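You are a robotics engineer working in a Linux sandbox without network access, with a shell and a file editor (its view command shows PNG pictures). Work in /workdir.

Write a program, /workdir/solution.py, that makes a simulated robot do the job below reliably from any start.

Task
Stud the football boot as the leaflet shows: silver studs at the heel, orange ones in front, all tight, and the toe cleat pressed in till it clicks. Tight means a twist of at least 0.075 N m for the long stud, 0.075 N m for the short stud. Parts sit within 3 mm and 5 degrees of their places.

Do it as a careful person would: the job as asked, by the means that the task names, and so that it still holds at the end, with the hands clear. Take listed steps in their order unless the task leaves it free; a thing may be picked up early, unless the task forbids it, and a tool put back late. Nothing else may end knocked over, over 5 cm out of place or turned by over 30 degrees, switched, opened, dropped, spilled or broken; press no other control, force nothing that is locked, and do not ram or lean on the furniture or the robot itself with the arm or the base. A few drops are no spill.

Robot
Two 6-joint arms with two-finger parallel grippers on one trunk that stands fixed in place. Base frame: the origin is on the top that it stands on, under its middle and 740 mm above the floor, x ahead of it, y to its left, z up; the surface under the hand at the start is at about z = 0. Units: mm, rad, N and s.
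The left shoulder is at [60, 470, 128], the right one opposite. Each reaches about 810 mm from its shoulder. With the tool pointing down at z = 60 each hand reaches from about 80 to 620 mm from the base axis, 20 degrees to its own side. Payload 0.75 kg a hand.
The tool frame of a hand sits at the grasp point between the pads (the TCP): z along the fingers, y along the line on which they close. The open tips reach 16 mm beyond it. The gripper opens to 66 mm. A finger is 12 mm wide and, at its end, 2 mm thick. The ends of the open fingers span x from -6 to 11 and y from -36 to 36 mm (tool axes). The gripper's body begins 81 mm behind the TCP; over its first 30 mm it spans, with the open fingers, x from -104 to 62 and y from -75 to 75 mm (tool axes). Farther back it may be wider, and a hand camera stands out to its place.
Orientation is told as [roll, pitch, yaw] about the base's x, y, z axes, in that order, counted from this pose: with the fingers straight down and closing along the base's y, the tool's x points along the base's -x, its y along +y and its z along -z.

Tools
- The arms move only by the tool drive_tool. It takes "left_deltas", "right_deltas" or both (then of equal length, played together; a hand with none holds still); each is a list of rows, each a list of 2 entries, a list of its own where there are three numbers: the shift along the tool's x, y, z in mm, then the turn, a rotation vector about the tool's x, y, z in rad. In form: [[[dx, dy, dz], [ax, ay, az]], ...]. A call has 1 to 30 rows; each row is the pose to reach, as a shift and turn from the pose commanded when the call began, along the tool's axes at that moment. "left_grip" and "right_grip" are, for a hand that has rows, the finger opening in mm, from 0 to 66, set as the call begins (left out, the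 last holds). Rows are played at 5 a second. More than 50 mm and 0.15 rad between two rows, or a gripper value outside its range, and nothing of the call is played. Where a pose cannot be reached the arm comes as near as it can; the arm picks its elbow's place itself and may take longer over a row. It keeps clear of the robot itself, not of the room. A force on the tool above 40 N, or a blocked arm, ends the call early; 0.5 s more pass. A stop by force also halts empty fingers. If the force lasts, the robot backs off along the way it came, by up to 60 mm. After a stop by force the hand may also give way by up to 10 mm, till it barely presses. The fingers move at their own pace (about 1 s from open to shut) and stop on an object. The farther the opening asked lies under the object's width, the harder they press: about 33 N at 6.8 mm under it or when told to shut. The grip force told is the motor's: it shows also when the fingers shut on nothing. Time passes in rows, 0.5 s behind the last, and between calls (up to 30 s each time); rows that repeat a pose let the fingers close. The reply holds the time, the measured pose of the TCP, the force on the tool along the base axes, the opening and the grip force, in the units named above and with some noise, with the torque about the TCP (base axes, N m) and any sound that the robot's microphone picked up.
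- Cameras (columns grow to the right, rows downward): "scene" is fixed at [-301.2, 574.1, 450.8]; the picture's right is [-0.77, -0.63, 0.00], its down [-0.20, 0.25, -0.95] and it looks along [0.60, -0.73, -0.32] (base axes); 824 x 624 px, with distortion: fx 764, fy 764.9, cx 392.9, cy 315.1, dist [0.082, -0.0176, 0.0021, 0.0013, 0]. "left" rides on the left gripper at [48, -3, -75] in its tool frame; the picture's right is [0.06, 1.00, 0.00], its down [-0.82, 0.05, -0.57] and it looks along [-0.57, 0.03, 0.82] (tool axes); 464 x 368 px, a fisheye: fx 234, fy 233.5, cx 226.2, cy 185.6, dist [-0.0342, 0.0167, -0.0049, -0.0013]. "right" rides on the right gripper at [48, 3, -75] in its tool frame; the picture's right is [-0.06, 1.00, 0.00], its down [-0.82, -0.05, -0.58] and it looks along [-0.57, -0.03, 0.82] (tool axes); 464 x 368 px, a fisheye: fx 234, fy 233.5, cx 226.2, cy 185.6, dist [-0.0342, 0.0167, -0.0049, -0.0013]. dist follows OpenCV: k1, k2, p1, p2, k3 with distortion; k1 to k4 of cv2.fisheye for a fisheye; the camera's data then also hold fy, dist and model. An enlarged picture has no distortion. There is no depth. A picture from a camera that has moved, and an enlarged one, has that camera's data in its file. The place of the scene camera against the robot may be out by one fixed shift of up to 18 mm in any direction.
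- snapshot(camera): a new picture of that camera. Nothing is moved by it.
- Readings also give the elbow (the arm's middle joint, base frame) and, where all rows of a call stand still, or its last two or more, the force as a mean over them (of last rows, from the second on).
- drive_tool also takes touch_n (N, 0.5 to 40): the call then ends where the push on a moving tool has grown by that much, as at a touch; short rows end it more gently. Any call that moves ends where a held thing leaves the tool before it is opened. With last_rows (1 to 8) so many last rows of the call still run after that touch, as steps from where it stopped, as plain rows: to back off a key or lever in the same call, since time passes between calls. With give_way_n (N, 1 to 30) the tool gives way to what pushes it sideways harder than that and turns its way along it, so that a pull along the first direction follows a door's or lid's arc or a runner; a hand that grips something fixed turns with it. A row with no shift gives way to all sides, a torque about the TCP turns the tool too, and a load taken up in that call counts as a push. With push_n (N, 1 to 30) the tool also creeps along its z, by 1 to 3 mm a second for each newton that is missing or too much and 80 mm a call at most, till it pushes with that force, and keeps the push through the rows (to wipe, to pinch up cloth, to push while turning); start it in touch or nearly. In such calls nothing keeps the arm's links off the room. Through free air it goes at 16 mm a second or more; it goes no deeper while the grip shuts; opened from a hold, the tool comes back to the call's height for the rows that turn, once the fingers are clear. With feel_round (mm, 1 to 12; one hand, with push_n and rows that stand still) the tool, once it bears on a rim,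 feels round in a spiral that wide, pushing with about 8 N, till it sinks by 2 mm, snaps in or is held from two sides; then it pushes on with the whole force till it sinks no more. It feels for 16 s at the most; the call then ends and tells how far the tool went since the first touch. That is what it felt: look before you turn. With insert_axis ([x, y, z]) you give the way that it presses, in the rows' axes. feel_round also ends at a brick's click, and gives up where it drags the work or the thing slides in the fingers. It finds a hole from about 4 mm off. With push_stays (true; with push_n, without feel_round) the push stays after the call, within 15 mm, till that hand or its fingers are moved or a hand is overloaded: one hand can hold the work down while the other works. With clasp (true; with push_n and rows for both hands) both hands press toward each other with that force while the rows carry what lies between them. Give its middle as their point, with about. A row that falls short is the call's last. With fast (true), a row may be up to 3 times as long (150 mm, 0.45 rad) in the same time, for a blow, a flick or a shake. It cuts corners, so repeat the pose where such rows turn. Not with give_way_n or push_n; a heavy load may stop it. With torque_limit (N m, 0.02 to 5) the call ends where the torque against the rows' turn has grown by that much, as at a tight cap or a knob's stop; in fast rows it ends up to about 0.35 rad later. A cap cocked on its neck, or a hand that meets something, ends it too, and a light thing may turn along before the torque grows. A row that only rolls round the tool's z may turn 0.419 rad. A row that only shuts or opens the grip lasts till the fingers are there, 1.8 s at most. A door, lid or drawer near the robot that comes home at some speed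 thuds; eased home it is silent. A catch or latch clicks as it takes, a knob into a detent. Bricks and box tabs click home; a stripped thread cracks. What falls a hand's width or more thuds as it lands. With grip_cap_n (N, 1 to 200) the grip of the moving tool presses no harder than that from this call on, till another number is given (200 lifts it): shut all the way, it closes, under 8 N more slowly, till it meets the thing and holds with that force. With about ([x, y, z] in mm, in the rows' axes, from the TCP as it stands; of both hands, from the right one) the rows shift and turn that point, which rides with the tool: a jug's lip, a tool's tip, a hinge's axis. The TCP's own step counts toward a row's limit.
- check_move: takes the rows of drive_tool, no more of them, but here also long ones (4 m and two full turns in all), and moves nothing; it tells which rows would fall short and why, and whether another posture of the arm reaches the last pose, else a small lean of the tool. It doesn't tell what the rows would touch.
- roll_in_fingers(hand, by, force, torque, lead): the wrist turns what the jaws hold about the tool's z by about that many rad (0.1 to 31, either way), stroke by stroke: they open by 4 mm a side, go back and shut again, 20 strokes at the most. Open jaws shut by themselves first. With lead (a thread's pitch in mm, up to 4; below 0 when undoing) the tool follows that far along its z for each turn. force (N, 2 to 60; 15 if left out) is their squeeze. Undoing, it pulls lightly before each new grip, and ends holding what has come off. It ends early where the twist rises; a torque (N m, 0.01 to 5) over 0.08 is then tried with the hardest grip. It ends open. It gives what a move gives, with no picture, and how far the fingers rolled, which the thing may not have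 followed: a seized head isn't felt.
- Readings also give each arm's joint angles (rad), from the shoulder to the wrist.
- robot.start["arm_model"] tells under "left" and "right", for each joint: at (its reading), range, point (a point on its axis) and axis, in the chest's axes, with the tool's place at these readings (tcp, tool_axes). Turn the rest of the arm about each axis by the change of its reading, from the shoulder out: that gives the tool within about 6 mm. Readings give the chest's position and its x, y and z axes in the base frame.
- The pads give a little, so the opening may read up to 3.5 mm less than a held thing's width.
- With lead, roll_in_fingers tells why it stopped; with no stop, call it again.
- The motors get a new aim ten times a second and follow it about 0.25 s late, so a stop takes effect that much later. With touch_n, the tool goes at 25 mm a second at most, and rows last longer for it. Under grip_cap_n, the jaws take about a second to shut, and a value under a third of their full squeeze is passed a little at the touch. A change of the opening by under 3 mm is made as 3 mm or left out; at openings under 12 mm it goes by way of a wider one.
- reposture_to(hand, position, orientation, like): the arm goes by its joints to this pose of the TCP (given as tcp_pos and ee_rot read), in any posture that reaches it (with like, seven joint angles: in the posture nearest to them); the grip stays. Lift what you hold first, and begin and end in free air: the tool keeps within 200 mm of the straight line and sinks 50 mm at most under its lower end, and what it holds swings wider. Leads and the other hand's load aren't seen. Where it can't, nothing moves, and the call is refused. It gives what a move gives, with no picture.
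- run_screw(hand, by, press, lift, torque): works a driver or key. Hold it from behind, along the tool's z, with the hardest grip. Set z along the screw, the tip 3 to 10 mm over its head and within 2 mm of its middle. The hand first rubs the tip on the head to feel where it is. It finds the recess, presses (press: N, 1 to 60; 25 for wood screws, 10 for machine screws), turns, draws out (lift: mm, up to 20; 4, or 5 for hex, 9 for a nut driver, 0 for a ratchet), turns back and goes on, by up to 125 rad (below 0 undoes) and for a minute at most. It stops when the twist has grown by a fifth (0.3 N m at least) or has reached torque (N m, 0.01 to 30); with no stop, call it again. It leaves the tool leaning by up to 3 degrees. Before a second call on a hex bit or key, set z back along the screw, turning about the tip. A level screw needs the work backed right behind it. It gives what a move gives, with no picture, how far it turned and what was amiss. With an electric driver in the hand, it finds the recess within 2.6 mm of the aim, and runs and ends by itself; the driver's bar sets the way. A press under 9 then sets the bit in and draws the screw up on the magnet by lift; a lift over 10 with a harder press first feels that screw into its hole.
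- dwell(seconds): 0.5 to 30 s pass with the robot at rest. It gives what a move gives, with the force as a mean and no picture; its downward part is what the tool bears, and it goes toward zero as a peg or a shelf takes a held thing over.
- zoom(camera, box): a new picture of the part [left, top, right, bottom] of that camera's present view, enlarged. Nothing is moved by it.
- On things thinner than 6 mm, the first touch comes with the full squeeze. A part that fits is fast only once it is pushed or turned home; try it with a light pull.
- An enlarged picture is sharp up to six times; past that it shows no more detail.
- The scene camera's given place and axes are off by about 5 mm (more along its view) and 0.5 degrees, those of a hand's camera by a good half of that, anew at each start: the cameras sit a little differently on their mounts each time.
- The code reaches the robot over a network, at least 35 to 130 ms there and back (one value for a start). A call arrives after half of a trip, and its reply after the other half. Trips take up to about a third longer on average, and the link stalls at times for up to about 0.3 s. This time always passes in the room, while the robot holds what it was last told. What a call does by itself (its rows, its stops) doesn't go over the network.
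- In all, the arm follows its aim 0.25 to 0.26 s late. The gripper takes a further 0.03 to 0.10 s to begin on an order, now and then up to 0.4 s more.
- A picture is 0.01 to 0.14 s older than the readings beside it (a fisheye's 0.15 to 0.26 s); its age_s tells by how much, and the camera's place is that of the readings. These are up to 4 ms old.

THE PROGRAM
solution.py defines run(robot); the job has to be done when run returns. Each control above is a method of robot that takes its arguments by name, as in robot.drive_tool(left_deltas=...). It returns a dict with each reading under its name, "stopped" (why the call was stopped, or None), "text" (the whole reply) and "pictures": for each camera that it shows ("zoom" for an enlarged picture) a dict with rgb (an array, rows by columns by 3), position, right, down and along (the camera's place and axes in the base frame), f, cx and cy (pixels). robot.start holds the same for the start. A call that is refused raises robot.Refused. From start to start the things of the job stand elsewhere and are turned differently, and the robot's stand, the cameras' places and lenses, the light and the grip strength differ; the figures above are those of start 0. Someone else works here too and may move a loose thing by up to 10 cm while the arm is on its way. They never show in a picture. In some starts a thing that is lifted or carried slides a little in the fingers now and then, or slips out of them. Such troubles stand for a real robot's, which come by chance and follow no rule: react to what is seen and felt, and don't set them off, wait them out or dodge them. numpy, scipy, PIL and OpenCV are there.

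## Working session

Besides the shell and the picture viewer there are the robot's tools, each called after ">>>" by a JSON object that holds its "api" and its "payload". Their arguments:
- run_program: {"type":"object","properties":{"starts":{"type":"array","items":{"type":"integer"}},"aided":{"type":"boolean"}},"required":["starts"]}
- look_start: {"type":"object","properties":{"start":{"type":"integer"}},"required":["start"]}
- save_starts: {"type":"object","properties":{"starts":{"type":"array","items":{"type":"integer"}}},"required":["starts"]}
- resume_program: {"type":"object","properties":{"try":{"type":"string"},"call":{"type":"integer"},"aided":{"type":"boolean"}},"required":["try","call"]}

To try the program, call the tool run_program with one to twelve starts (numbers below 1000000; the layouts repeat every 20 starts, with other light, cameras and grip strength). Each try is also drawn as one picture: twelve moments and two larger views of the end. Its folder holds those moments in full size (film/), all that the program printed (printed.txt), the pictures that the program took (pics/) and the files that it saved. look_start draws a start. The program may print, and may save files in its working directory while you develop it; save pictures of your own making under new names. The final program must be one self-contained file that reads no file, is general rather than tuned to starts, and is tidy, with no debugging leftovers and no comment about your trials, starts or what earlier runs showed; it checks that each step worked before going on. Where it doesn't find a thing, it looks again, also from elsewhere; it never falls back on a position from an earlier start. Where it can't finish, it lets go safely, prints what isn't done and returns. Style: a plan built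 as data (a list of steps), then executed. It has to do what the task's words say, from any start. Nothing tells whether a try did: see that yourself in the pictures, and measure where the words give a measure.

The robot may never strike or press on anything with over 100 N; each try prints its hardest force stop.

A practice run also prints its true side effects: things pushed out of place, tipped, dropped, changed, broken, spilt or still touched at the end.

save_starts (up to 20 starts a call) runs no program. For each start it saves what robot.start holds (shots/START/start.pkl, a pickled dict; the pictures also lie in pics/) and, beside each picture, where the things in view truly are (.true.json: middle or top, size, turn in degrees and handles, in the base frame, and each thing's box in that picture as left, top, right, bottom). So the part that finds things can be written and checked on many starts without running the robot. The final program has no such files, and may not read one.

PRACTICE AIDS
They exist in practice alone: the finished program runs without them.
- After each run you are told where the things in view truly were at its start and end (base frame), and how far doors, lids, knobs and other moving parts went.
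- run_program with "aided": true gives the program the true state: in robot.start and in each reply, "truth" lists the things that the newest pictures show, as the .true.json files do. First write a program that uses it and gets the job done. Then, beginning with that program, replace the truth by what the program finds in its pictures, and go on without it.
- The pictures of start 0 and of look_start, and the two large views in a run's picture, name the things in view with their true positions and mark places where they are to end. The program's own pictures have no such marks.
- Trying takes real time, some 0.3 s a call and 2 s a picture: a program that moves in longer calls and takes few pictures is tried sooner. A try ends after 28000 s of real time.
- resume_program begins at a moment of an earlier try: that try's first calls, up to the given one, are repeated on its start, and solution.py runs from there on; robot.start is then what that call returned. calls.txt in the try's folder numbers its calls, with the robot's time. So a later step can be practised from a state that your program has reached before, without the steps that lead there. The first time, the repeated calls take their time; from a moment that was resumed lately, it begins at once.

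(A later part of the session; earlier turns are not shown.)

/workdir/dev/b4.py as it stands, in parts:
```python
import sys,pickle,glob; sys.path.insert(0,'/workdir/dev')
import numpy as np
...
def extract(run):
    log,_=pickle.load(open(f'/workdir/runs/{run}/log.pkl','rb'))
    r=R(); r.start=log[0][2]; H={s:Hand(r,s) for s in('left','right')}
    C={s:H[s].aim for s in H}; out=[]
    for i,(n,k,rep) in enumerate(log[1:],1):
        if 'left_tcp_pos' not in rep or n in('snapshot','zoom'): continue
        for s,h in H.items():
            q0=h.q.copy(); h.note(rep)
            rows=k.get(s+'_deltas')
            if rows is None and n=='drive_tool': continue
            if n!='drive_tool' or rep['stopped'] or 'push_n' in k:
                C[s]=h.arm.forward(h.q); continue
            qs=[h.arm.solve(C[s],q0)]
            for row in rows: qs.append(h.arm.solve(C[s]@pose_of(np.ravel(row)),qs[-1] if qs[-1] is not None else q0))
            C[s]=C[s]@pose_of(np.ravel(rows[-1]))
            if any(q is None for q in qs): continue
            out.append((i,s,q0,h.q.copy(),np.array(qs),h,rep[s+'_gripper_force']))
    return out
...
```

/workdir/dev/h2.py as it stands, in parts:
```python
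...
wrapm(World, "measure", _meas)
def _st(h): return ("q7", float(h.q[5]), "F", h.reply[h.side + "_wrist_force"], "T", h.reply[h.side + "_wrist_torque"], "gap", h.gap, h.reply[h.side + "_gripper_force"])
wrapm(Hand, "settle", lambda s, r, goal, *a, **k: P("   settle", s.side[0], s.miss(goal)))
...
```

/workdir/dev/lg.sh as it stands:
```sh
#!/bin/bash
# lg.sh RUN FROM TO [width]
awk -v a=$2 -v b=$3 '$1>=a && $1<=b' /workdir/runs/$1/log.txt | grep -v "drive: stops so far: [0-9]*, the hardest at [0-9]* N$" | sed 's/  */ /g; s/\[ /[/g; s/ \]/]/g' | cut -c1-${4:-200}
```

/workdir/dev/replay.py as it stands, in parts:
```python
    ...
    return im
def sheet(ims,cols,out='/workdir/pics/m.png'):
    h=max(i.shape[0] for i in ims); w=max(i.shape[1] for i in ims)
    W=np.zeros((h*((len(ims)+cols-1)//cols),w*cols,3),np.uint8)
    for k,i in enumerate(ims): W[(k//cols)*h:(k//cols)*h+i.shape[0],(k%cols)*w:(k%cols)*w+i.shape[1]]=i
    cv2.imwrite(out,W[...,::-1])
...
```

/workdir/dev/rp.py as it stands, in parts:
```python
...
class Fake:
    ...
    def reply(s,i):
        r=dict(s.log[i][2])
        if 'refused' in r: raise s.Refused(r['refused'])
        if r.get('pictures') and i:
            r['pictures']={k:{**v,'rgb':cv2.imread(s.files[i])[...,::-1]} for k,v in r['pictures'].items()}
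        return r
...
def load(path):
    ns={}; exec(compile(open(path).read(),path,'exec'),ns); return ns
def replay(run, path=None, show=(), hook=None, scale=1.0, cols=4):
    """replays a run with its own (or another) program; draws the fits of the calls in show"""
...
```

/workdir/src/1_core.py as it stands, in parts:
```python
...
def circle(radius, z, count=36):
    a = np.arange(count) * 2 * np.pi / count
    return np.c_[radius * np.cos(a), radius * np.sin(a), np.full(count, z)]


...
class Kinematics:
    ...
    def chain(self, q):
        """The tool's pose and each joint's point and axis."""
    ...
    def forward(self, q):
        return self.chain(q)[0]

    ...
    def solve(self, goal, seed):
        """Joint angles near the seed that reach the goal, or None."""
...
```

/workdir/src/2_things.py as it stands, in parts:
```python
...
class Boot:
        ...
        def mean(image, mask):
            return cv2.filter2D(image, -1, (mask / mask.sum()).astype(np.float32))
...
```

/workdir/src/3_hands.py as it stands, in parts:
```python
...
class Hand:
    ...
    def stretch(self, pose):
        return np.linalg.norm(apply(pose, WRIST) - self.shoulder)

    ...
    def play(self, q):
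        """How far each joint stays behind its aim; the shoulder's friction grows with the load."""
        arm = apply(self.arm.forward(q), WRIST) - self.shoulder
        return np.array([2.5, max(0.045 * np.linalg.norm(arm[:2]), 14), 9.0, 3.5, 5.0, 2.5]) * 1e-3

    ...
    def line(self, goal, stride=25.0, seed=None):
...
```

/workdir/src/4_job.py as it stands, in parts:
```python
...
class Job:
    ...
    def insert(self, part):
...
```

```bash
cd /workdir && cat > dev/d3.py <<'EOF'
import sys; sys.path.insert(0,'/workdir/dev')
from b4 import *
import matplotlib; matplotlib.use('Agg'); import matplotlib.pyplot as plt
fig,ax=plt.subplots(2,5,figsize=(18,7))
for run in sys.argv[1:]:
    log,_=pickle.load(open(f'/workdir/runs/{run}/log.pkl','rb'))
    for side in ('left','right'):
        E=[];Tq=[];G=[];Rr=[]
        for i,s,q0,q1,qs,h,gf in extract(run):
            if s!=side: continue
            rep=log[i][2]; T,pts,axes=h.arm.chain(q1)
            F=np.array(rep[s+'_wrist_force']); M=np.array(rep[s+'_wrist_torque'])
            tau=np.array([a@(M+np.cross((T[:3,3]-p)/1000,F)) for p,a in zip(pts,axes)])
            E.append(q1-qs[-1]); Tq.append(tau); G.append(gf)
        if len(E)<20: continue
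        E=np.array(E);Tq=np.array(Tq)
        print(run,side,len(E),' | '.join('k %.0f c %.2f sd %.2f'%(*np.polyfit(E[:,j],Tq[:,j],1),np.std(Tq[:,j]-np.polyval(np.polyfit(E[:,j],Tq[:,j],1),E[:,j]))) for j in range(5)))
        for j in range(5): ax[int(side=='right'),j].plot(E[:,j]*1e3,Tq[:,j],'.',ms=3)
plt.tight_layout(); plt.savefig('/workdir/pics/m.png',dpi=70)
EOF
python dev/d3.py 018_start0 018_start1 018_start13 018_start18
```

```text
Traceback (most recent call last):
  File "/workdir/dev/d3.py", line 3, in <module>
    import matplotlib; matplotlib.use('Agg'); import matplotlib.pyplot as plt
    ^^^^^^^^^^^^^^^^^
ModuleNotFoundError: No module named 'matplotlib'
```

View /workdir/pics/m.png

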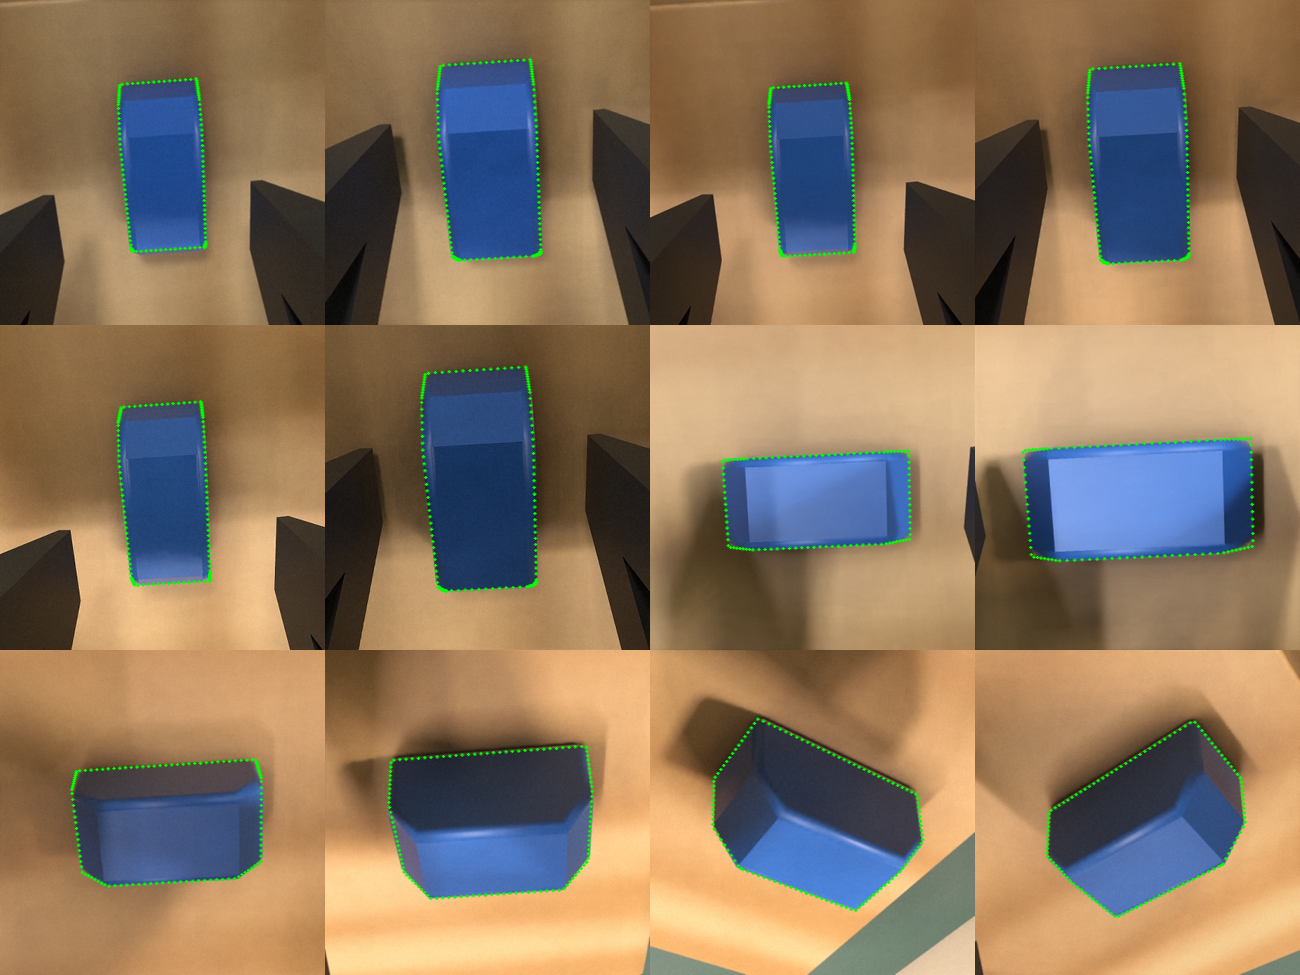

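```bash
cd /workdir && sed -i '/^if __name__/,$d' dev/b4.py && cat > dev/plot.py <<'EOF'
import numpy as np, cv2
COL=[(0,0,220),(220,0,0),(0,150,0),(0,140,220),(180,0,180),(120,120,0),(0,0,0),(130,130,130)]
def panel(series,title='',w=330,h=300,lines=False):
    im=np.full((h,w,3),255,np.uint8)
    allp=np.vstack([np.c_[x,y] for x,y in series if len(x)]); lo,hi=allp.min(0),allp.max(0); hi=hi+1e-9
    f=lambda x,y:(int(30+(x-lo[0])/(hi[0]-lo[0])*(w-40)),int(h-20-(y-lo[1])/(hi[1]-lo[1])*(h-40)))
    cv2.line(im,f(0,lo[1]),f(0,hi[1]),(200,200,200)); cv2.line(im,f(lo[0],0),f(hi[0],0),(200,200,200))
    for k,(x,y) in enumerate(series):
        P=[f(a,b) for a,b in zip(x,y)]
        for p in P: cv2.circle(im,p,2,COL[k%8],-1)
        if lines:
            for p,q in zip(P,P[1:]): cv2.line(im,p,q,COL[k%8])
    t=lambda s,p: cv2.putText(im,s,p,0,0.4,(0,0,0),1,cv2.LINE_AA)
    t(title,(60,12)); t('%.3g'%lo[0],(25,h-5)); t('%.3g'%hi[0],(w-45,h-5)); t('%.3g'%lo[1],(0,h-22)); t('%.3g'%hi[1],(0,25))
    return im
def save(ims,cols):
    while len(ims)%cols: ims.append(np.full_like(ims[0],255))
    cv2.imwrite('/workdir/pics/m.png',np.vstack([np.hstack(ims[i:i+cols]) for i in range(0,len(ims),cols)]))
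EOF
cat > dev/d3.py <<'EOF'
import sys; sys.path.insert(0,'/workdir/dev')
from b4 import *
from plot import *
S=[[] for _ in range(8)]
for run in sys.argv[1:]:
    log,_=pickle.load(open(f'/workdir/runs/{run}/log.pkl','rb')); X=extract(run)
    for side in ('left','right'):
        E=[];Tq=[];Rr=[]
        for i,s,q0,q1,qs,h,gf in X:
            if s!=side: continue
            rep=log[i][2]; T,pts,axes=h.arm.chain(q1)
            F=np.array(rep[s+'_wrist_force']); M=np.array(rep[s+'_wrist_torque'])
            tau=np.array([a@(M+np.cross((T[:3,3]-p)/1000,F)) for p,a in zip(pts,axes)])
            E.append(q1-qs[-1]); Tq.append(tau); Rr.append(np.linalg.norm((pts[4]-pts[1])[:2]))
        if len(E)<20: continue
        E=np.array(E);Tq=np.array(Tq)
        print(run,side,len(E),' | '.join('k %.0f c %.2f sd %.2f'%(*np.polyfit(E[:,j],Tq[:,j],1),np.std(Tq[:,j]-np.polyval(np.polyfit(E[:,j],Tq[:,j],1),E[:,j]))) for j in range(5)))
        for j in range(5): S[j].append((E[:,j]*1e3,Tq[:,j]))
        S[5].append((Rr,E[:,1]*1e3)); S[6].append((Rr,Tq[:,1])); S[7].append((Rr,Tq[:,2]))
save([panel(s,'j%d'%j) for j,s in enumerate(S)],4)
EOF
python dev/d3.py 018_start0 018_start1 018_start13 018_start18
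```

```text
018_start0 left 95 k 3 c 0.03 sd 0.25 | k -18 c 0.13 sd 0.33 | k 102 c -0.43 sd 0.64 | k 1 c 0.03 sd 0.13 | k -14 c -0.23 sd 0.42
018_start0 right 204 k 3 c -0.05 sd 0.25 | k -5 c 0.17 sd 0.73 | k 15 c -0.07 sd 1.23 | k 2 c -0.03 sd 0.11 | k -2 c -0.11 sd 0.70
018_start1 left 100 k 5 c 0.05 sd 0.26 | k -6 c 0.11 sd 0.74 | k 56 c -0.12 sd 1.19 | k -1 c 0.02 sd 0.11 | k 8 c -0.12 sd 0.66
018_start1 right 263 k 3 c -0.04 sd 0.25 | k -1 c 0.19 sd 0.73 | k -2 c 0.05 sd 1.27 | k 2 c -0.02 sd 0.11 | k 19 c -0.07 sd 0.72
018_start13 left 260 k 2 c 0.06 sd 0.26 | k -14 c 0.07 sd 0.61 | k 45 c -0.16 sd 1.08 | k 2 c 0.03 sd 0.13 | k 45 c -0.03 sd 0.60
018_start13 right 107 k -6 c -0.00 sd 0.35 | k -18 c 0.24 sd 0.92 | k 19 c 0.02 sd 1.58 | k 1 c -0.00 sd 0.12 | k 22 c -0.30 sd 1.16
018_start18 left 53 k 25 c -0.11 sd 0.31 | k 2 c 0.34 sd 1.05 | k 57 c -0.10 sd 1.53 | k -12 c -0.11 sd 0.15 | k -47 c 0.04 sd 1.13
018_start18 right 318 k 18 c -0.04 sd 0.28 | k -3 c 0.07 sd 0.68 | k 30 c -0.07 sd 1.09 | k 5 c -0.02 sd 0.14 | k 31 c -0.06 sd 0.55
```

View /workdir/pics/m.png

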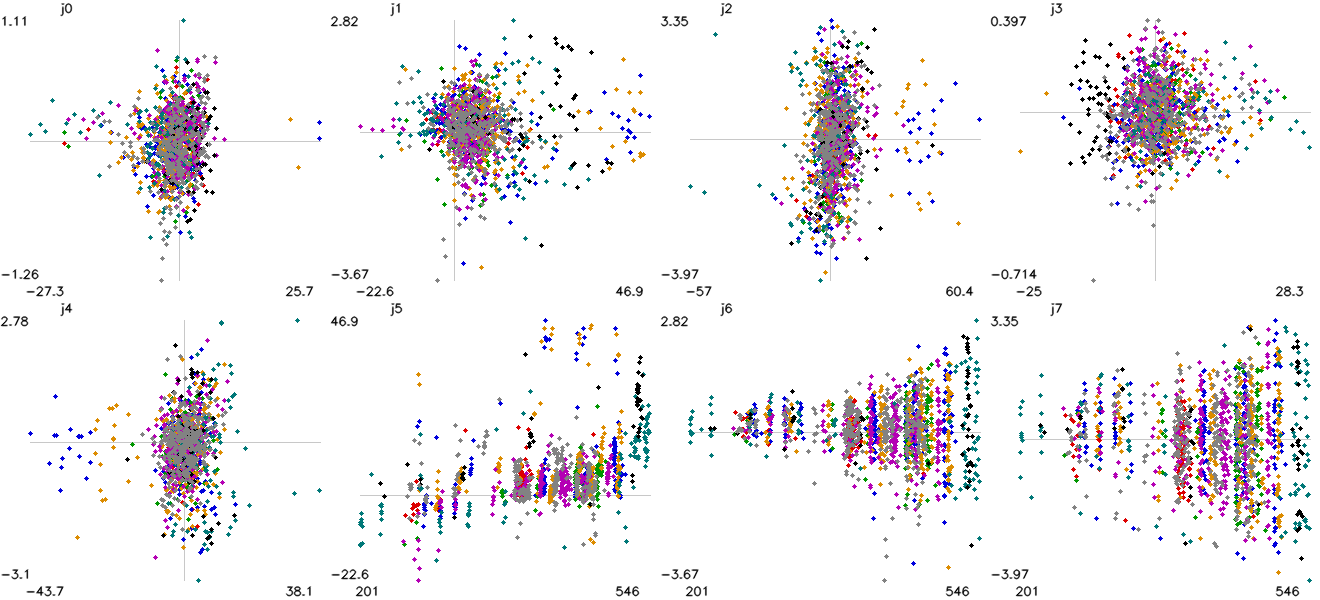

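```bash
cd /workdir && cat > dev/d4.py <<'EOF'
import sys; sys.path.insert(0,'/workdir/dev')
import numpy as np, pickle
from rp import *
out=[]
for run in sys.argv[1:]:
    def hook(ns,F):
        H=ns['Hand']; f0=H.follow; d0=H.drive
        def drive(self,aims,**k):
            self._aims=np.array(aims); self._aim0=self.arm.solve(self.aim,self.q); return d0(self,aims,**k)
        def follow(self,path,free=True,**k):
            q0=self.q.copy(); i0=F.i
            f0(self,path,free,**k)
            arm=ns['apply'](self.arm.forward(self.q),ns['WRIST'])-self.shoulder
            out.append(dict(run=run,i=i0,side=self.side,q0=q0,q1=self.q.copy(),path=np.array(path),aims=self._aims,aim0=self._aim0,aim1=self.arm.solve(self.aim,self.q),free=free,play=self.play(self.q),r=np.linalg.norm(arm[:2]),gf=self.reply[self.side+'_gripper_force']))
        H.follow=follow; H.drive=drive
    replay(run,hook=hook)
pickle.dump(out,open('/tmp/follows.pkl','wb'))
EOF
python dev/d4.py 018_start0 018_start1 018_start13 018_start18 >/dev/null 2>&1
cat > dev/d5.py <<'EOF'
import pickle, numpy as np, sys
np.set_printoptions(precision=1,suppress=True,linewidth=220,sign=' ')
D=pickle.load(open('/tmp/follows.pkl','rb'))
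run,a,b=sys.argv[1],int(sys.argv[2]),int(sys.argv[3])
for d in D:
    if d['run']==run and a<=d['i']<=b:
        f=lambda v:' '.join('%6.1f'%x for x in v[:5]*1e3)
        print('%3d %s r%3.0f n%d'%(d['i'],d['side'][0],d['r'],len(d['path'])),'want',f(np.clip(d['path'][-1]-d['q0'],-.999,.999)),'| miss',f(d['q1']-d['path'][-1]),'| lag',f(d['aims'][-2]-d['q1']),'' if d['free'] else 'C')
EOF
python dev/d5.py 018_start13 180 215; python dev/d5.py 018_start13 345 372;  python dev/d5.py 018_start18 428 452
```

```text
182 r r201 n8 want    0.1 -355.1 -445.9  390.1  615.3 | miss   -2.2   -6.3   -1.9    5.8   -0.3 | lag    2.2   -7.7   -7.1   -2.3    5.3 
184 r r542 n15 want   16.2  999.0 -999.0  401.2    1.6 | miss   -0.4   32.9  -19.9   -0.4   16.6 | lag    2.9   -8.8   10.9    3.9  -11.6 
186 r r540 n1 want   17.6  -57.1  148.3    0.8 -116.3 | miss   -0.5   12.3  -25.4   -1.7   13.7 | lag    3.0  -36.5   34.4    5.2  -18.7 
189 r r542 n1 want   -5.3   -4.0   43.1   15.5  -35.2 | miss    1.7    4.2    7.3   -3.2   -6.7 | lag   -4.2  -28.5    1.7    6.7    1.7 
190 r r542 n1 want   -1.7   -4.2   -7.3    3.2    6.7 | miss    0.6    0.8    9.7   -1.0   -2.3 | lag   -3.1  -25.2  -18.7    4.5    7.3 
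191 r r541 n1 want   -0.6   -0.8   -9.7    1.0    2.3 | miss    2.0   -1.2   -3.8   -4.7    2.7 | lag   -4.5  -23.2   -5.2    8.2    2.3 
192 r r544 n1 want   -2.0    1.2    3.8    4.7   -2.7 | miss    0.7   15.7  -10.9    1.0    5.3 | lag   -3.2    8.6   19.9    2.5  -10.3 
194 r r543 n1 want   -1.7  -13.4    6.5    2.6   -3.1 | miss    1.4    8.0    4.4   -1.4   -5.2 | lag   -3.9  -32.3    4.6    4.9    0.2 
195 r r540 n1 want   -1.4   -8.0   -4.4    1.4    5.2 | miss    0.6   -3.4   -3.7    0.3    4.5 | lag   -3.1  -20.9   -5.3    3.2    0.5 
196 r r543 n1 want   -0.6    3.4    3.7   -0.3   -4.5 | miss    0.2    5.9   -3.2   -0.1    4.3 | lag   -0.2   18.5   12.2    0.1   -9.3 
197 r r543 n1 want   -0.2   -5.9    3.2    0.1   -4.3 | miss    0.6    4.4   12.4    0.8  -13.2 | lag   -0.6  -28.7   -3.4   -0.8    8.2 
199 r r541 n1 want   -0.2   -6.8   -7.7   -0.2   10.4 | miss   -0.3    0.8   -1.5   -0.1    5.5 | lag    0.3  -25.2   -7.5    0.1   -0.5 
200 r r541 n1 want    0.3   -0.8    1.5    0.1   -5.5 | miss   -0.5   -2.3    9.8    2.8   -8.3 | lag    0.5  -22.0   -0.8   -2.8    3.3 
201 r r540 n1 want    0.5    2.3   -9.8   -2.8    8.3 | miss   -0.1   -1.6  -16.6    0.5   14.9 | lag    0.1   26.0    7.6   -4.0   -9.9 
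202 r r541 n1 want    0.1    1.6   16.6   -0.5  -14.9 | miss   -0.0   -1.6   10.5    1.5   -6.4 | lag    0.0   26.0   -1.5   -1.5    1.4 
204 r r541 n3 want   -0.5   -2.8   22.3   -3.3  -19.7 | miss   -0.9   -3.2    1.8    0.7    0.9 | lag    0.9  -21.2    7.2   -4.2   -5.9 C
208 r r529 n4 want    0.0   20.6 -191.3    7.6  169.4 | miss   -1.0   -2.9  -43.6    6.2   24.8 | lag    1.0  -21.1   34.6   -2.7  -19.8 
209 r r271 n27 want -999.0 -999.0  999.0  113.8  362.5 | miss  -27.4   -5.2   23.9   23.9  -12.5 | lag   24.9   -8.8  -14.9  -20.4   17.5 
211 l r459 n26 want  826.8  630.5 -652.3  -31.6   16.1 | miss    2.8   12.4    2.9  -10.9   -0.7 | lag   -0.3    8.1  -11.9    7.4    5.7 
213 l r453 n1 want   -3.3  -30.3   96.5   10.8  -80.2 | miss   -3.8   -0.1    2.4    3.4    0.2 | lag    1.3  -20.2    6.6    0.1   -5.2 
345 r r373 n2 want    1.7   41.7   27.8    6.3  -67.4 | miss    0.5    0.8    0.6   -2.7   -0.9 | lag    2.0   16.0    8.4    6.2   -4.1 
348 r r372 n8 want   -0.0 -210.9 -404.0   -6.3  596.4 | miss    1.3   -6.0    3.1   -1.7   -2.4 | lag   -1.3  -10.8  -12.1    5.2    7.4 
350 r r530 n34 want  414.3  667.2 -999.0 -329.1 -315.6 | miss    1.0   24.6  -18.5   -7.5   10.6 | lag    1.5   -0.9    9.5    4.0  -15.6 
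353 r r530 n1 want    3.9  -51.5  145.9    5.8 -109.5 | miss    0.2    7.8   -4.2    1.8    2.6 | lag    2.3  -31.6   13.2    1.7   -7.6 
356 r r529 n2 want    0.1  -27.6   97.6   -4.5  -77.0 | miss   -0.5    3.5    0.4   -1.9    2.6 | lag    0.5  -27.3    8.6   -1.6   -7.6 
357 r r529 n1 want    0.5   -3.5   -0.4    1.9   -2.6 | miss   -0.2    3.1    2.2    4.5    0.6 | lag    0.2  -26.9   -2.2   -1.0   -5.6 
358 r r529 n1 want    0.2   -3.1   -2.2   -4.5   -0.6 | miss    2.2    4.1    1.5   -8.5   -0.6 | lag   -2.2  -27.8  -10.5    5.0   -4.4 
359 r r526 n1 want   -2.2   -4.1   -1.5    8.5    0.6 | miss    2.3   -9.5    7.2    1.7   -4.6 | lag   -4.8  -14.3  -16.2    1.8    9.6 
361 r r529 n1 want   -2.8    9.0   -6.2    0.4    3.9 | miss    2.2    3.3   -4.6   -2.4    4.5 | lag   -4.7   20.5   -4.4    2.4    0.5 
362 r r529 n1 want   -2.2   -3.3    4.6    2.4   -4.5 | miss   -2.1    4.8    0.1    4.5    0.7 | lag   -0.4  -28.6    8.9   -1.0   -5.7 
363 r r529 n1 want    2.1   -4.8   -0.1   -4.5   -0.7 | miss    0.0    3.1   -5.8   -1.5    1.6 | lag    2.5  -26.8    5.8   -2.0   -6.6 
364 r r528 n1 want   -0.0   -3.1    5.8    1.5   -1.6 | miss    0.3    0.7   -0.5    2.1   -0.3 | lag   -0.3  -24.5    9.5    1.4   -4.7 
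366 r r528 n3 want   -0.2   -5.8   30.2   -2.4  -24.0 | miss    0.3   -0.7   -2.1   -2.5    2.5 | lag   -0.3  -23.1   11.1   -1.0   -7.5 C
370 r r525 n4 want    0.0   55.9 -249.2    2.7  192.6 | miss    0.7   -1.3   -6.4   -2.2    4.2 | lag   -0.7   24.9   -2.6    5.7    0.8 
371 r r273 n28 want -999.0 -986.9  999.0   86.9  184.9 | miss  -33.5   -0.3   13.3   30.0   -9.0 | lag   31.0  -13.7   -4.3  -26.5   14.0 
429 r r350 n8 want   -0.0 -195.5 -438.6    0.2  634.0 | miss   -3.0    0.5    1.9    0.6   -4.2 | lag    3.0  -16.3  -10.9   -0.6    9.2 
431 r r399 n19 want  490.0  157.1 -198.6  -13.7   33.0 | miss    7.6    7.0   -2.3   -9.3    5.1 | lag   -5.1   10.9   -6.7    5.8   -0.1 
433 r r392 n1 want   -2.8  -24.7  109.0    3.8  -87.1 | miss    1.7    2.8   -2.9   -2.2   -2.1 | lag   -4.2  -20.4   11.9    5.7   -2.9 
436 r r390 n2 want    0.1   -3.3   50.8   -2.6  -51.0 | miss    0.7   -0.1    2.6   -3.2   -2.0 | lag   -0.7  -17.5    6.4   -0.3   -3.0 
437 r r390 n1 want   -0.7    0.1   -2.6    3.2    2.0 | miss    0.8    0.5   -3.6   -0.9    4.0 | lag   -3.3   -0.5   -5.4    4.4    1.0 
438 r r390 n1 want   -0.8   -0.5    3.6    0.9   -4.0 | miss    0.7   -0.0    3.0    1.9   -1.8 | lag   -3.2    0.0    6.0    1.6   -3.2 
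439 r r390 n1 want   -0.7    0.0   -3.0   -1.9    1.8 | miss   -0.5   -0.3   -3.1   -3.7    0.3 | lag   -2.0    0.3   -5.9    0.2    4.7 
441 r r390 n1 want    1.0   -0.2    3.5    3.0   -1.9 | miss   -0.3    0.4    0.3    5.6   -0.7 | lag    2.8   -0.4    8.7   -2.1   -4.3 
442 r r390 n1 want    0.3   -0.4   -0.3   -5.6    0.7 | miss    0.5   -0.7    1.0   -4.6   -0.3 | lag   -0.5    0.7   -1.0    1.1    5.3 
443 r r390 n1 want   -0.5    0.7   -1.0    4.6    0.3 | miss    0.5    0.3   -0.8    2.6    3.3 | lag   -0.5   17.2   -8.2    0.9   -3.3 
444 r r390 n1 want   -0.5   -0.3    0.8   -2.6   -3.3 | miss    1.1    0.0   -0.7    1.2    2.1 | lag   -1.1   -0.0    9.7   -4.7   -7.1 
446 r r389 n1 want   -1.7   -1.0    2.6   -1.2   -2.7 | miss    1.8   -0.4    1.1   -1.6   -2.3 | lag   -4.3  -17.1    7.9   -1.9   -2.7 
448 r r389 n4 want   -1.8    2.5   16.9    2.4  -18.5 | miss   -0.6   -0.4   -1.0    1.8    2.0 | lag   -1.9   18.0   10.0    1.7   -7.0 C
452 r r389 n4 want   -0.0   -5.9 -144.3    0.1  150.2 | miss    0.6   -2.6    1.5   -1.0   -3.2 | lag   -0.6  -15.0  -10.5    1.0    8.2 
```

```bash
cd /workdir && dev/lg.sh 018_start18 0 18 160; python dev/rp.py 018_start18 1,2,3,5,6,7,9,10,11 - 0.7
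```

```text
 3 0.0 calibrate left False [47.37 -1.93 -74.77]
 4 2.7 !! SETBACK the left hand's fingertips are not seen well
 4 2.7 RECOVER
 7 2.7 calibrate left False [47.37 -1.93 -74.77]
 8 5.4 !! SETBACK the left hand's fingertips are not seen well
 8 5.4 RECOVER
 11 5.4 calibrate left True [47.07 -1.67 -76.58]
 14 5.4 calibrate right True [48.89 1.5 -79.44]
 14 5.4 LOCATE boot
 17 13.3 find l boot True pose [226.08 -57.34 162.94 159.27 0.43]
 17 13.3 LOCATE kit board
calibrate left hand: the left hand's fingertips are not seen well
calibrate left hand: the left hand's fingertips are not seen well
shown
```

View /workdir/pics/m.png

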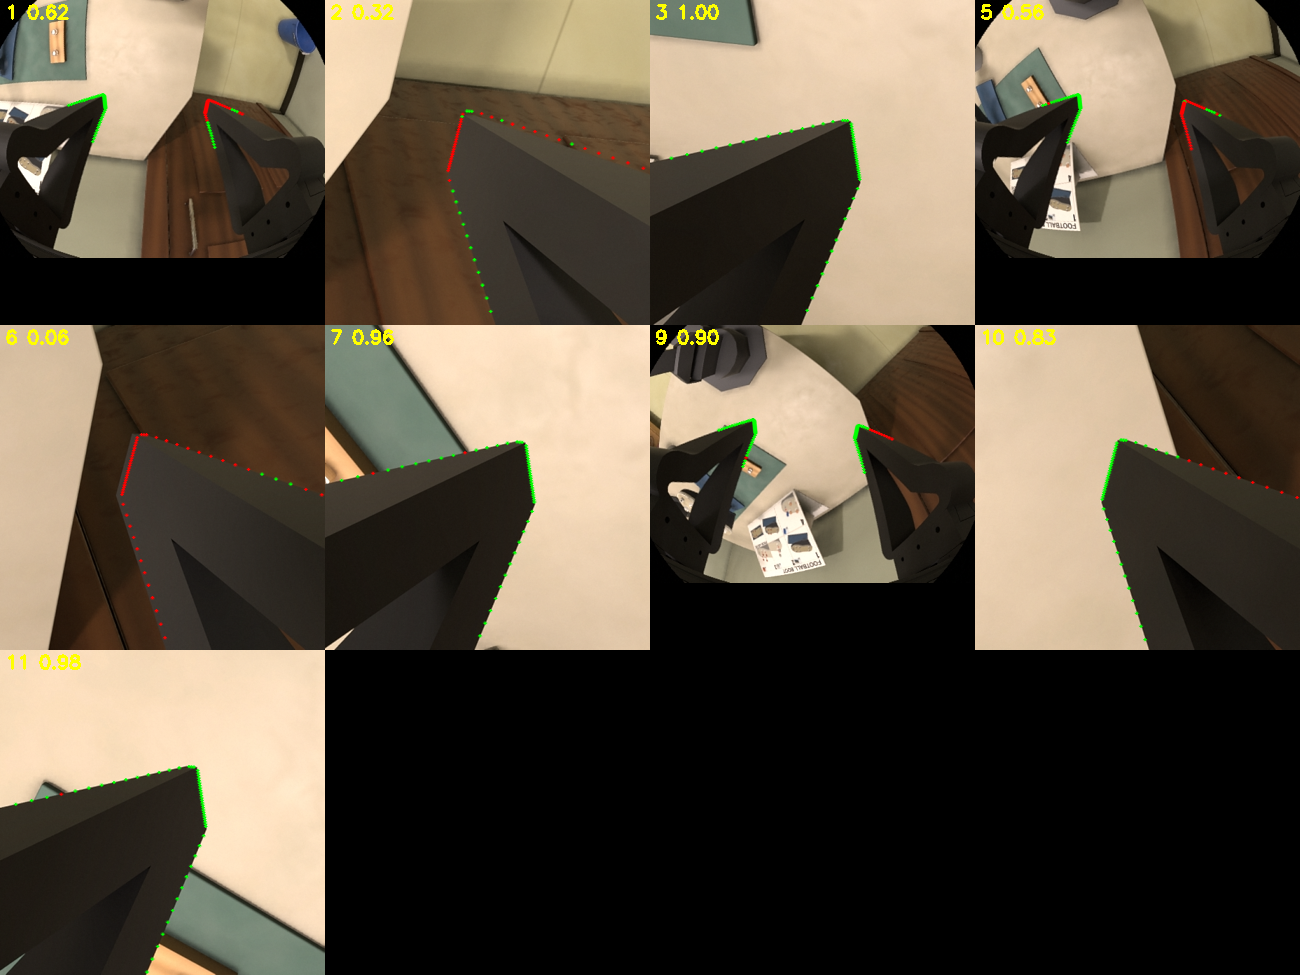

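```bash
cd /workdir && python - <<'EOF'
import pickle
for run in ('018_start0','018_start1'):
    log,_=pickle.load(open(f'runs/{run}/log.pkl','rb'))
    seen=set()
    for i,(n,k,r) in enumerate(log):
        if n=='drive_tool' and ('push_n' in k or (r.get('stopped') and r['stopped'][15:] not in seen)):
            seen.add((r.get('stopped') or '')[15:])
            print(run,i,{a:b for a,b in k.items() if 'deltas' not in a}, r['stopped'],'||',' | '.join(l for l in r['text'].split('\n') if not l.startswith(('left_','right_','chest','truth')))[:420]); print('   keys',[x for x in r if not x.startswith(('left_','right_'))])
EOF
grep -n "40\|force on" runs/018_start1/log.txt | grep drive | head -3 | cut -c1-200
```

```text
018_start0 74 {'torque_limit': 0.13, 'left_grip': 10.0} stopped in row 10 (left hand): the torque grew by the amount asked; the commanded pose is now the measured one || time_s: 122.5 | left joints allow a turn about the tool's z of: [4.189, -1.745] | stopped in row 10 (left hand): the torque grew by the amount asked; the commanded pose is now the measured one
   keys ['stopped', 'text', 'time_s', "left joints allow a turn about the tool's z of", 'chest position', 'chest axes', 'stopped in row 10 (left hand)', 'truth', 'pictures']
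018_start0 78 {'torque_limit': 0.13, 'left_grip': 5.0} stopped in row 6 (left hand): the torque grew by the amount asked; the commanded pose is now the measured one || time_s: 128.0 | left joints allow a turn about the tool's z of: [5.236, -0.698] | stopped in row 6 (left hand): the torque grew by the amount asked; the commanded pose is now the measured one
   keys ['stopped', 'text', 'time_s', "left joints allow a turn about the tool's z of", 'chest position', 'chest axes', 'stopped in row 6 (left hand)', 'truth', 'pictures']
018_start0 142 {'torque_limit': 0.13, 'left_grip': 10.0} stopped in row 12 (left hand): the torque grew by the amount asked; the commanded pose is now the measured one || time_s: 247.4 | left joints allow a turn about the tool's z of: [3.84, -2.269] | stopped in row 12 (left hand): the torque grew by the amount asked; the commanded pose is now the measured one
   keys ['stopped', 'text', 'time_s', "left joints allow a turn about the tool's z of", 'chest position', 'chest axes', 'stopped in row 12 (left hand)', 'truth', 'pictures']
018_start0 205 {'torque_limit': 0.13, 'right_grip': 10.0} stopped in row 13 (right hand): the torque grew by the amount asked; the commanded pose is now the measured one || time_s: 368.9 | right joints allow a turn about the tool's z of: [3.491, -2.443] | stopped in row 13 (right hand): the torque grew by the amount asked; the commanded pose is now the measured one
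   keys ['stopped', 'text', 'time_s', "right joints allow a turn about the tool's z of", 'chest position', 'chest axes', 'stopped in row 13 (right hand)', 'truth', 'pictures']
018_start0 212 {'torque_limit': 0.13, 'right_grip': 5.0} stopped in row 6 (right hand): the torque grew by the amount asked; the commanded pose is now the measured one || time_s: 377.8 | right joints allow a turn about the tool's z of: [4.538, -1.396] | stopped in row 6 (right hand): the torque grew by the amount asked; the commanded pose is now the measured one
   keys ['stopped', 'text', 'time_s', "right joints allow a turn about the tool's z of", 'chest position', 'chest axes', 'stopped in row 6 (right hand)', 'truth', 'pictures']
018_start0 280 {'torque_limit': 0.13, 'right_grip': 10.0} stopped in row 10 (right hand): the torque grew by the amount asked; the commanded pose is now the measured one || time_s: 498.8 | right joints allow a turn about the tool's z of: [4.189, -1.92] | stopped in row 10 (right hand): the torque grew by the amount asked; the commanded pose is now the measured one
   keys ['stopped', 'text', 'time_s', "right joints allow a turn about the tool's z of", 'chest position', 'chest axes', 'stopped in row 10 (right hand)', 'truth', 'pictures']
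018_start0 348 {'torque_limit': 0.13, 'right_grip': 10.0} stopped in row 8 (right hand): the torque grew by the amount asked; the commanded pose is now the measured one || time_s: 623.9 | right joints allow a turn about the tool's z of: [4.538, -1.396] | stopped in row 8 (right hand): the torque grew by the amount asked; the commanded pose is now the measured one
   keys ['stopped', 'text', 'time_s', "right joints allow a turn about the tool's z of", 'chest position', 'chest axes', 'stopped in row 8 (right hand)', 'truth', 'pictures']
018_start0 417 {'torque_limit': 0.13, 'right_grip': 10.0} stopped in row 9 (right hand): the torque grew by the amount asked; the commanded pose is now the measured one || time_s: 753.4 | right joints allow a turn about the tool's z of: [4.363, -1.745] | stopped in row 9 (right hand): the torque grew by the amount asked; the commanded pose is now the measured one
   keys ['stopped', 'text', 'time_s', "right joints allow a turn about the tool's z of", 'chest position', 'chest axes', 'stopped in row 9 (right hand)', 'truth', 'pictures']
018_start0 452 {'push_n': 26.0, 'insert_axis': [-0.017322343945790217, -0.004376285908784769, 0.9998403795215858]} None || time_s: 798.2 | right joints allow a turn about the tool's z of: [2.443, -3.665] | heard: snap
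   keys ['stopped', 'text', 'time_s', "right joints allow a turn about the tool's z of", 'chest position', 'chest axes', 'heard', 'truth', 'pictures']
018_start1 70 {'torque_limit': 0.13, 'left_grip': 10.0} stopped in row 13 (left hand): the torque grew by the amount asked; the commanded pose is now the measured one || time_s: 128.5 | left joints allow a turn about the tool's z of: [3.316, -2.618] | stopped in row 13 (left hand): the torque grew by the amount asked; the commanded pose is now the measured one
   keys ['stopped', 'text', 'time_s', "left joints allow a turn about the tool's z of", 'chest position', 'chest axes', 'stopped in row 13 (left hand)', 'truth', 'pictures']
018_start1 75 {'torque_limit': 0.13, 'left_grip': 5.0} stopped in row 6 (left hand): the torque grew by the amount asked; the commanded pose is now the measured one || time_s: 135.2 | left joints allow a turn about the tool's z of: [4.538, -1.571] | stopped in row 6 (left hand): the torque grew by the amount asked; the commanded pose is now the measured one
   keys ['stopped', 'text', 'time_s', "left joints allow a turn about the tool's z of", 'chest position', 'chest axes', 'stopped in row 6 (left hand)', 'truth', 'pictures']
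018_start1 143 {'torque_limit': 0.13, 'left_grip': 10.0} stopped in row 17 (left hand): the torque grew by the amount asked; the commanded pose is now the measured one || time_s: 252.9 | left joints allow a turn about the tool's z of: [2.618, -3.316] | stopped in row 17 (left hand): the torque grew by the amount asked; the commanded pose is now the measured one
   keys ['stopped', 'text', 'time_s', "left joints allow a turn about the tool's z of", 'chest position', 'chest axes', 'stopped in row 17 (left hand)', 'truth', 'pictures']
018_start1 178 {} stopped in row 5 (right hand): the force on the tool passed its limit at 40 N (the readings are from after the stop); the commanded pose is now the measured one || time_s: 299.2 | right joints allow a turn about the tool's z of: [4.363, -1.571] | stops so far: 1, the hardest at 40 N | stopped in row 5 (right hand): the force on the tool passed its limit at 40 N (the readings are from after the stop); the commanded pose is now the measured one
   keys ['stopped', 'text', 'time_s', "right joints allow a turn about the tool's z of", 'chest position', 'chest axes', 'stops so far', 'stopped in row 5 (right hand)', 'truth', 'pictures']
018_start1 235 {'torque_limit': 0.13, 'right_grip': 10.0} stopped in row 9 (right hand): the torque grew by the amount asked; the commanded pose is now the measured one || time_s: 400.3 | right joints allow a turn about the tool's z of: [4.363, -1.745] | stops so far: 1, the hardest at 40 N | stopped in row 9 (right hand): the torque grew by the amount asked; the commanded pose is now the measured one
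   keys ['stopped', 'text', 'time_s', "right joints allow a turn about the tool's z of", 'chest position', 'chest axes', 'stops so far', 'stopped in row 9 (right hand)', 'truth', 'pictures']
018_start1 240 {'torque_limit': 0.13, 'right_grip': 5.0} stopped in row 6 (right hand): the torque grew by the amount asked; the commanded pose is now the measured one || time_s: 406.9 | right joints allow a turn about the tool's z of: [5.411, -0.524] | stops so far: 1, the hardest at 40 N | stopped in row 6 (right hand): the torque grew by the amount asked; the commanded pose is now the measured one
   keys ['stopped', 'text', 'time_s', "right joints allow a turn about the tool's z of", 'chest position', 'chest axes', 'stops so far', 'stopped in row 6 (right hand)', 'truth', 'pictures']
018_start1 322 {'torque_limit': 0.13, 'right_grip': 10.0} stopped in row 28 (right hand): the torque grew by the amount asked; the commanded pose is now the measured one || time_s: 549.1 | right joints allow a turn about the tool's z of: [0.349, -5.76] | stops so far: 1, the hardest at 40 N | stopped in row 28 (right hand): the torque grew by the amount asked; the commanded pose is now the measured one
   keys ['stopped', 'text', 'time_s', "right joints allow a turn about the tool's z of", 'chest position', 'chest axes', 'stops so far', 'stopped in row 28 (right hand)', 'truth', 'pictures']
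018_start1 405 {'torque_limit': 0.13, 'right_grip': 10.0} stopped in row 12 (right hand): the torque grew by the amount asked; the commanded pose is now the measured one || time_s: 691.8 | right joints allow a turn about the tool's z of: [3.84, -2.269] | stops so far: 1, the hardest at 40 N | stopped in row 12 (right hand): the torque grew by the amount asked; the commanded pose is now the measured one
   keys ['stopped', 'text', 'time_s', "right joints allow a turn about the tool's z of", 'chest position', 'chest axes', 'stops so far', 'stopped in row 12 (right hand)', 'truth', 'pictures']
018_start1 485 {'torque_limit': 0.13, 'right_grip': 10.0} stopped in row 11 (right hand): the torque grew by the amount asked; the commanded pose is now the measured one || time_s: 832.0 | right joints allow a turn about the tool's z of: [4.014, -2.094] | stops so far: 1, the hardest at 40 N | stopped in row 11 (right hand): the torque grew by the amount asked; the commanded pose is now the measured one
   keys ['stopped', 'text', 'time_s', "right joints allow a turn about the tool's z of", 'chest position', 'chest axes', 'stops so far', 'stopped in row 11 (right hand)', 'truth', 'pictures']
018_start1 523 {'push_n': 26.0, 'insert_axis': [-0.01277310218405894, 0.001021627629664599, 0.9999178986984805]} None || time_s: 879.0 | right joints allow a turn about the tool's z of: [1.92, -4.014] | heard: snap | stops so far: 1, the hardest at 40 N
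   keys ['stopped', 'text', 'time_s', "right joints allow a turn about the tool's z of", 'chest position', 'chest axes', 'heard', 'stops so far', 'truth', 'pictures']
158: 178  299.2    drive: stops so far: 1, the hardest at 40 N | stopped in row 5 (right hand): the force on the tool passed its limit at 40 N (the readings are from after the stop)
161: 179  301.2    drive: stops so far: 1, the hardest at 40 N
164: 180  302.5    drive: stops so far: 1, the hardest at 40 N
```

```bash
cd /workdir && dev/lg.sh 018_start0 446 462 190; python dev/d5.py 018_start0 447 458; dev/lg.sh 018_start1 172 181 190;  python dev/d5.py 018_start1 170 181
```

```text
 447 792.4 settle r [-0.53 0.43 0.1]
 448 792.4 track r boot True share 0.78 n 197 step [0.05 -0.02 0.04] pose [215.88 4.15 162.77 -66.28 0.24]
 448 792.4 off_seat [0.58 8.14]
 450 794.6 track r boot True share 0.82 n 194 step [0.29 -0.08 -0.05] pose [215.82 4.16 162.78 -66.28 0.24]
 451 794.6 measure toe cleat share 0.71 step [0.07 -0.04 -0.24 0. 0.04 0.01] local [2.37 0.11 18.01 179.77 1.2] in tool [2.37 0.11 18.01] [([257.0, -101.0, 165.0], -67.0, 1)]
 451 794.6 off_seat [0.79 4.]
 452 798.2 drive: heard: snap
 452 798.2 push False q7 0.63 F [-2.7, -3.6, 28.9] T [-0.61, 0.2, 0.06] gap 10.90 33.00
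 453 800.3 grip (23.1,) q7 0.63 F [-0.2, -1.8, -0.7] T [0.06, -0.08, -0.03] gap 22.80 0.10
 454 802.3 PRESS toe cleat
 454 802.3 !! SETBACK not yet
 454 802.3 RECOVER
 455 803.5 grip (28,) q7 0.63 F [1.5, 1.6, 0.9] T [-0.09, 0.07, 0.0] gap 27.90 0.00
 456 805.5 PRESS toe cleat
 456 805.5 !! SETBACK not yet
 456 805.5 RECOVER
 456 805.5 PRESS toe cleat
 456 805.5 !! SETBACK not yet
 456 805.5 RECOVER
 456 805.5 INSPECT silver stud
 459 812.2 track l boot True share 0.94 n 258 step [1.46 -3.02 0.18] pose [214.32 1.3 162.96 -66.41 0.29]
 461 813.8 track l boot True share 0.92 n 243 step [0.09 0.03 0.32] pose [214.55 1.1 163. -66.44 0.3]
 462 813.8 measure silver stud share 0.80 step [0.4 0.39 -0.37 -0.08 -0.91 0.4] local [-96.29 -20.71 -0.37 -0.2 0.92] in tool [-2.44 0.48 38.1] [([160.0, 83.0, 168.0], -156.0, 0)]
 462 813.8 off_seat [0.56 -0.37]
 462 813.8 INSPECT silver stud
448 r r419 n4 want    0.5    1.9   17.9   -3.8  -19.7 | miss    3.0   -3.9   -2.5   -2.9    2.1 | lag   -3.0   22.7   11.5   -0.6   -7.1 C
453 r r423 n4 want    0.0   -4.0 -164.0   -0.1  167.9 | miss   -0.1   41.7   31.6   -0.3  -29.6 | lag    0.1  -23.2  -40.6    0.3   34.6 
455 r r427 n4 want    0.0    3.4  -95.0    0.1   91.7 | miss    0.3   14.3    7.6   -1.4   -8.5 | lag   -0.3    4.8  -16.6    1.4   13.5 
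456 r r270 n10 want -999.0 -526.3  460.1  -13.7   42.0 | miss  -12.7    2.6   13.6   11.2   -7.8 | lag   10.2  -16.6   -4.6  -14.7   12.8 
457 l r401 n12 want  999.0  411.9 -343.0  -22.8  -78.4 | miss    4.8   18.6   -4.0  -16.0    0.1 | lag   -2.3   -0.8   -5.0   12.5   -5.1 
 172 293.4 measure orange stud share 0.96 step [0.02 -0. 0.07 0.12 -0.18 0.01] local [1.93 -0.08 18.08 -119.88 0.17] in tool [1.93 -0.08 18.08] [([338.0, -45.0, 190.0], -14.0, 0)]
 173 293.4 track r boot True share 0.87 n 273 step [0.05 -0.82 0.5] pose [311.43 -23.62 163.56 -89.96 0.4]
 176 297.6 settle r [-0.04 -0.1 -0.71]
 177 297.6 track r boot True share 0.86 n 265 step [0.16 -0.41 1.03] pose [311.48 -23.58 163.65 -89.95 0.38]
 177 297.6 off_seat [0.25 8.31]
 178 299.2 drive: stops so far: 1, the hardest at 40 N | stopped in row 5 (right hand): the force on the tool passed its limit at 40 N (the readings are from after the stop)
 178 299.2 !! SETBACK stopped in row 5 (right hand): the force on the tool passed its limit at 40 N (the readings are from after the stop); the commanded pose is now the measured one
 178 299.2 RECOVER
 179 301.2 INSERT orange stud
 179 301.2 ENTER orange stud 
 181 302.5 track r boot True share 0.89 n 273 step [-0.15 0.94 0.08] pose [312.01 -23.32 163.67 -90.17 0.39]
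170 r r510 n1 want    1.9  -53.1  154.7   12.6 -114.2 | miss    0.4    3.3    2.1   -8.5    1.1 | lag    2.1  -26.2    6.9   12.0   -6.1 
173 r r509 n2 want    1.7  -14.6   70.1    4.3  -56.7 | miss    2.6   -1.1   -2.0   -2.3    3.9 | lag   -0.1  -21.8   11.0    5.8   -8.9 
174 r r509 n1 want   -2.6    1.1    2.0    2.3   -3.9 | miss   -0.5    0.5   -2.9    1.4    5.3 | lag   -2.0   22.4   11.9    2.1  -10.3 
175 r r510 n1 want    0.5   -0.5    2.9   -1.4   -5.3 | miss   -0.5    1.1    0.4    1.2    0.4 | lag    0.5   -1.1    8.6   -4.7   -5.4 
178 r r513 n4 want    0.0   62.9 -262.9   -0.2  200.1 | miss    0.2   15.4  -17.9    1.9   11.3 | lag   -0.2    7.5    8.9   -1.9   -6.3 
179 r r511 n1 want   -2.2  -18.5   23.4    0.0  -12.0 | miss   -2.6    2.7    8.3    0.2   -3.0 | lag    0.1  -25.7    0.7   -0.2   -2.0 
181 r r513 n1 want    1.4  -43.3  144.4   -2.8 -109.6 | miss    2.0   10.5    6.9   -1.4   -5.7 | lag    0.5  -33.4    2.1   -2.1    0.7 
```

```bash
cd /workdir && python - <<'EOF'
import sys; sys.path.insert(0,'dev')
from b4 import *
log,_=pickle.load(open('runs/018_start0/log.pkl','rb'))
for i in (449,452,453,454): print(i,log[i][2]['right_tcp_pos'],log[i][2]['right_ee_rot'],log[i][2]['right_wrist_force'],log[i][2]['right_joint angles'])
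log,_=pickle.load(open('runs/018_start1/log.pkl','rb'))
for i in (176,178,179): print(i,log[i][2]['right_tcp_pos'],log[i][2]['right_ee_rot'],log[i][2]['right_wrist_force'],log[i][2]['right_joint angles'])
A=[]
for run in ('018_start0','018_start1','018_start13','018_start18'):
    log,_=pickle.load(open(f'runs/{run}/log.pkl','rb'))
    for i,s,q0,q1,qs,h,gf in extract(run):
        A.append((h.stretch(h.arm.forward(q1)),q1[2],np.linalg.norm(log[i][2][s+'_wrist_force'])))
A=np.array(A)
for lo in range(480,610,10):
    m=(A[:,0]>=lo)&(A[:,0]<lo+10)
    if m.any(): print(lo,m.sum(),'elbow %.2f'%A[m,1].mean(),'F mean %.1f max %.1f'%(A[m,2].mean(),A[m,2].max()))
EOF
```

```text
449 [255.0, -95.7, 181.8] [0.038, 0.01, 0.433] [-1.6, -1.9, 4.4] [1.073, 0.209, 0.0, 1.456, 0.038, 1.464, 0.635]
452 [254.8, -96.5, 180.2] [0.063, -0.021, 0.434] [-2.7, -3.6, 28.9] [1.072, 0.18, 0.0, 1.501, 0.04, 1.407, 0.63]
453 [254.8, -96.5, 180.5] [0.063, -0.021, 0.434] [-0.2, -1.8, -0.7] [1.072, 0.18, 0.0, 1.501, 0.04, 1.408, 0.63]
454 [256.6, -93.3, 204.1] [0.037, 0.014, 0.44] [-0.9, -1.0, -1.2] [1.072, 0.218, 0.0, 1.367, 0.038, 1.546, 0.63]
176 [334.6, -41.9, 190.0] [0.004, 0.007, 2.339] [-3.8, -6.0, -4.5] [1.004, 0.572, 0.0, 0.859, -0.007, 1.716, -1.337]
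178 [334.3, -41.1, 186.3] [0.0, 0.009, 2.341] [1.8, 2.9, 1.6] [1.005, 0.571, 0.0, 0.874, -0.009, 1.7, -1.337]
179 [334.5, -39.8, 228.2] [0.009, 0.009, 2.34] [-1.2, -2.2, -2.8] [1.005, 0.648, 0.0, 0.593, -0.007, 1.911, -1.339]
480 65 elbow 1.47 F mean 2.9 max 6.9
490 75 elbow 1.42 F mean 3.2 max 7.1
500 90 elbow 1.37 F mean 3.2 max 9.3
510 72 elbow 1.32 F mean 3.6 max 11.2
520 136 elbow 1.24 F mean 3.5 max 10.8
530 147 elbow 1.17 F mean 3.7 max 10.4
540 88 elbow 1.11 F mean 4.2 max 9.8
550 86 elbow 1.02 F mean 4.6 max 13.8
560 87 elbow 0.93 F mean 5.7 max 12.7
570 39 elbow 0.85 F mean 6.4 max 14.2
580 63 elbow 0.72 F mean 6.8 max 13.5
590 37 elbow 0.58 F mean 8.0 max 17.3
600 1 elbow 0.43 F mean 6.4 max 6.4
```

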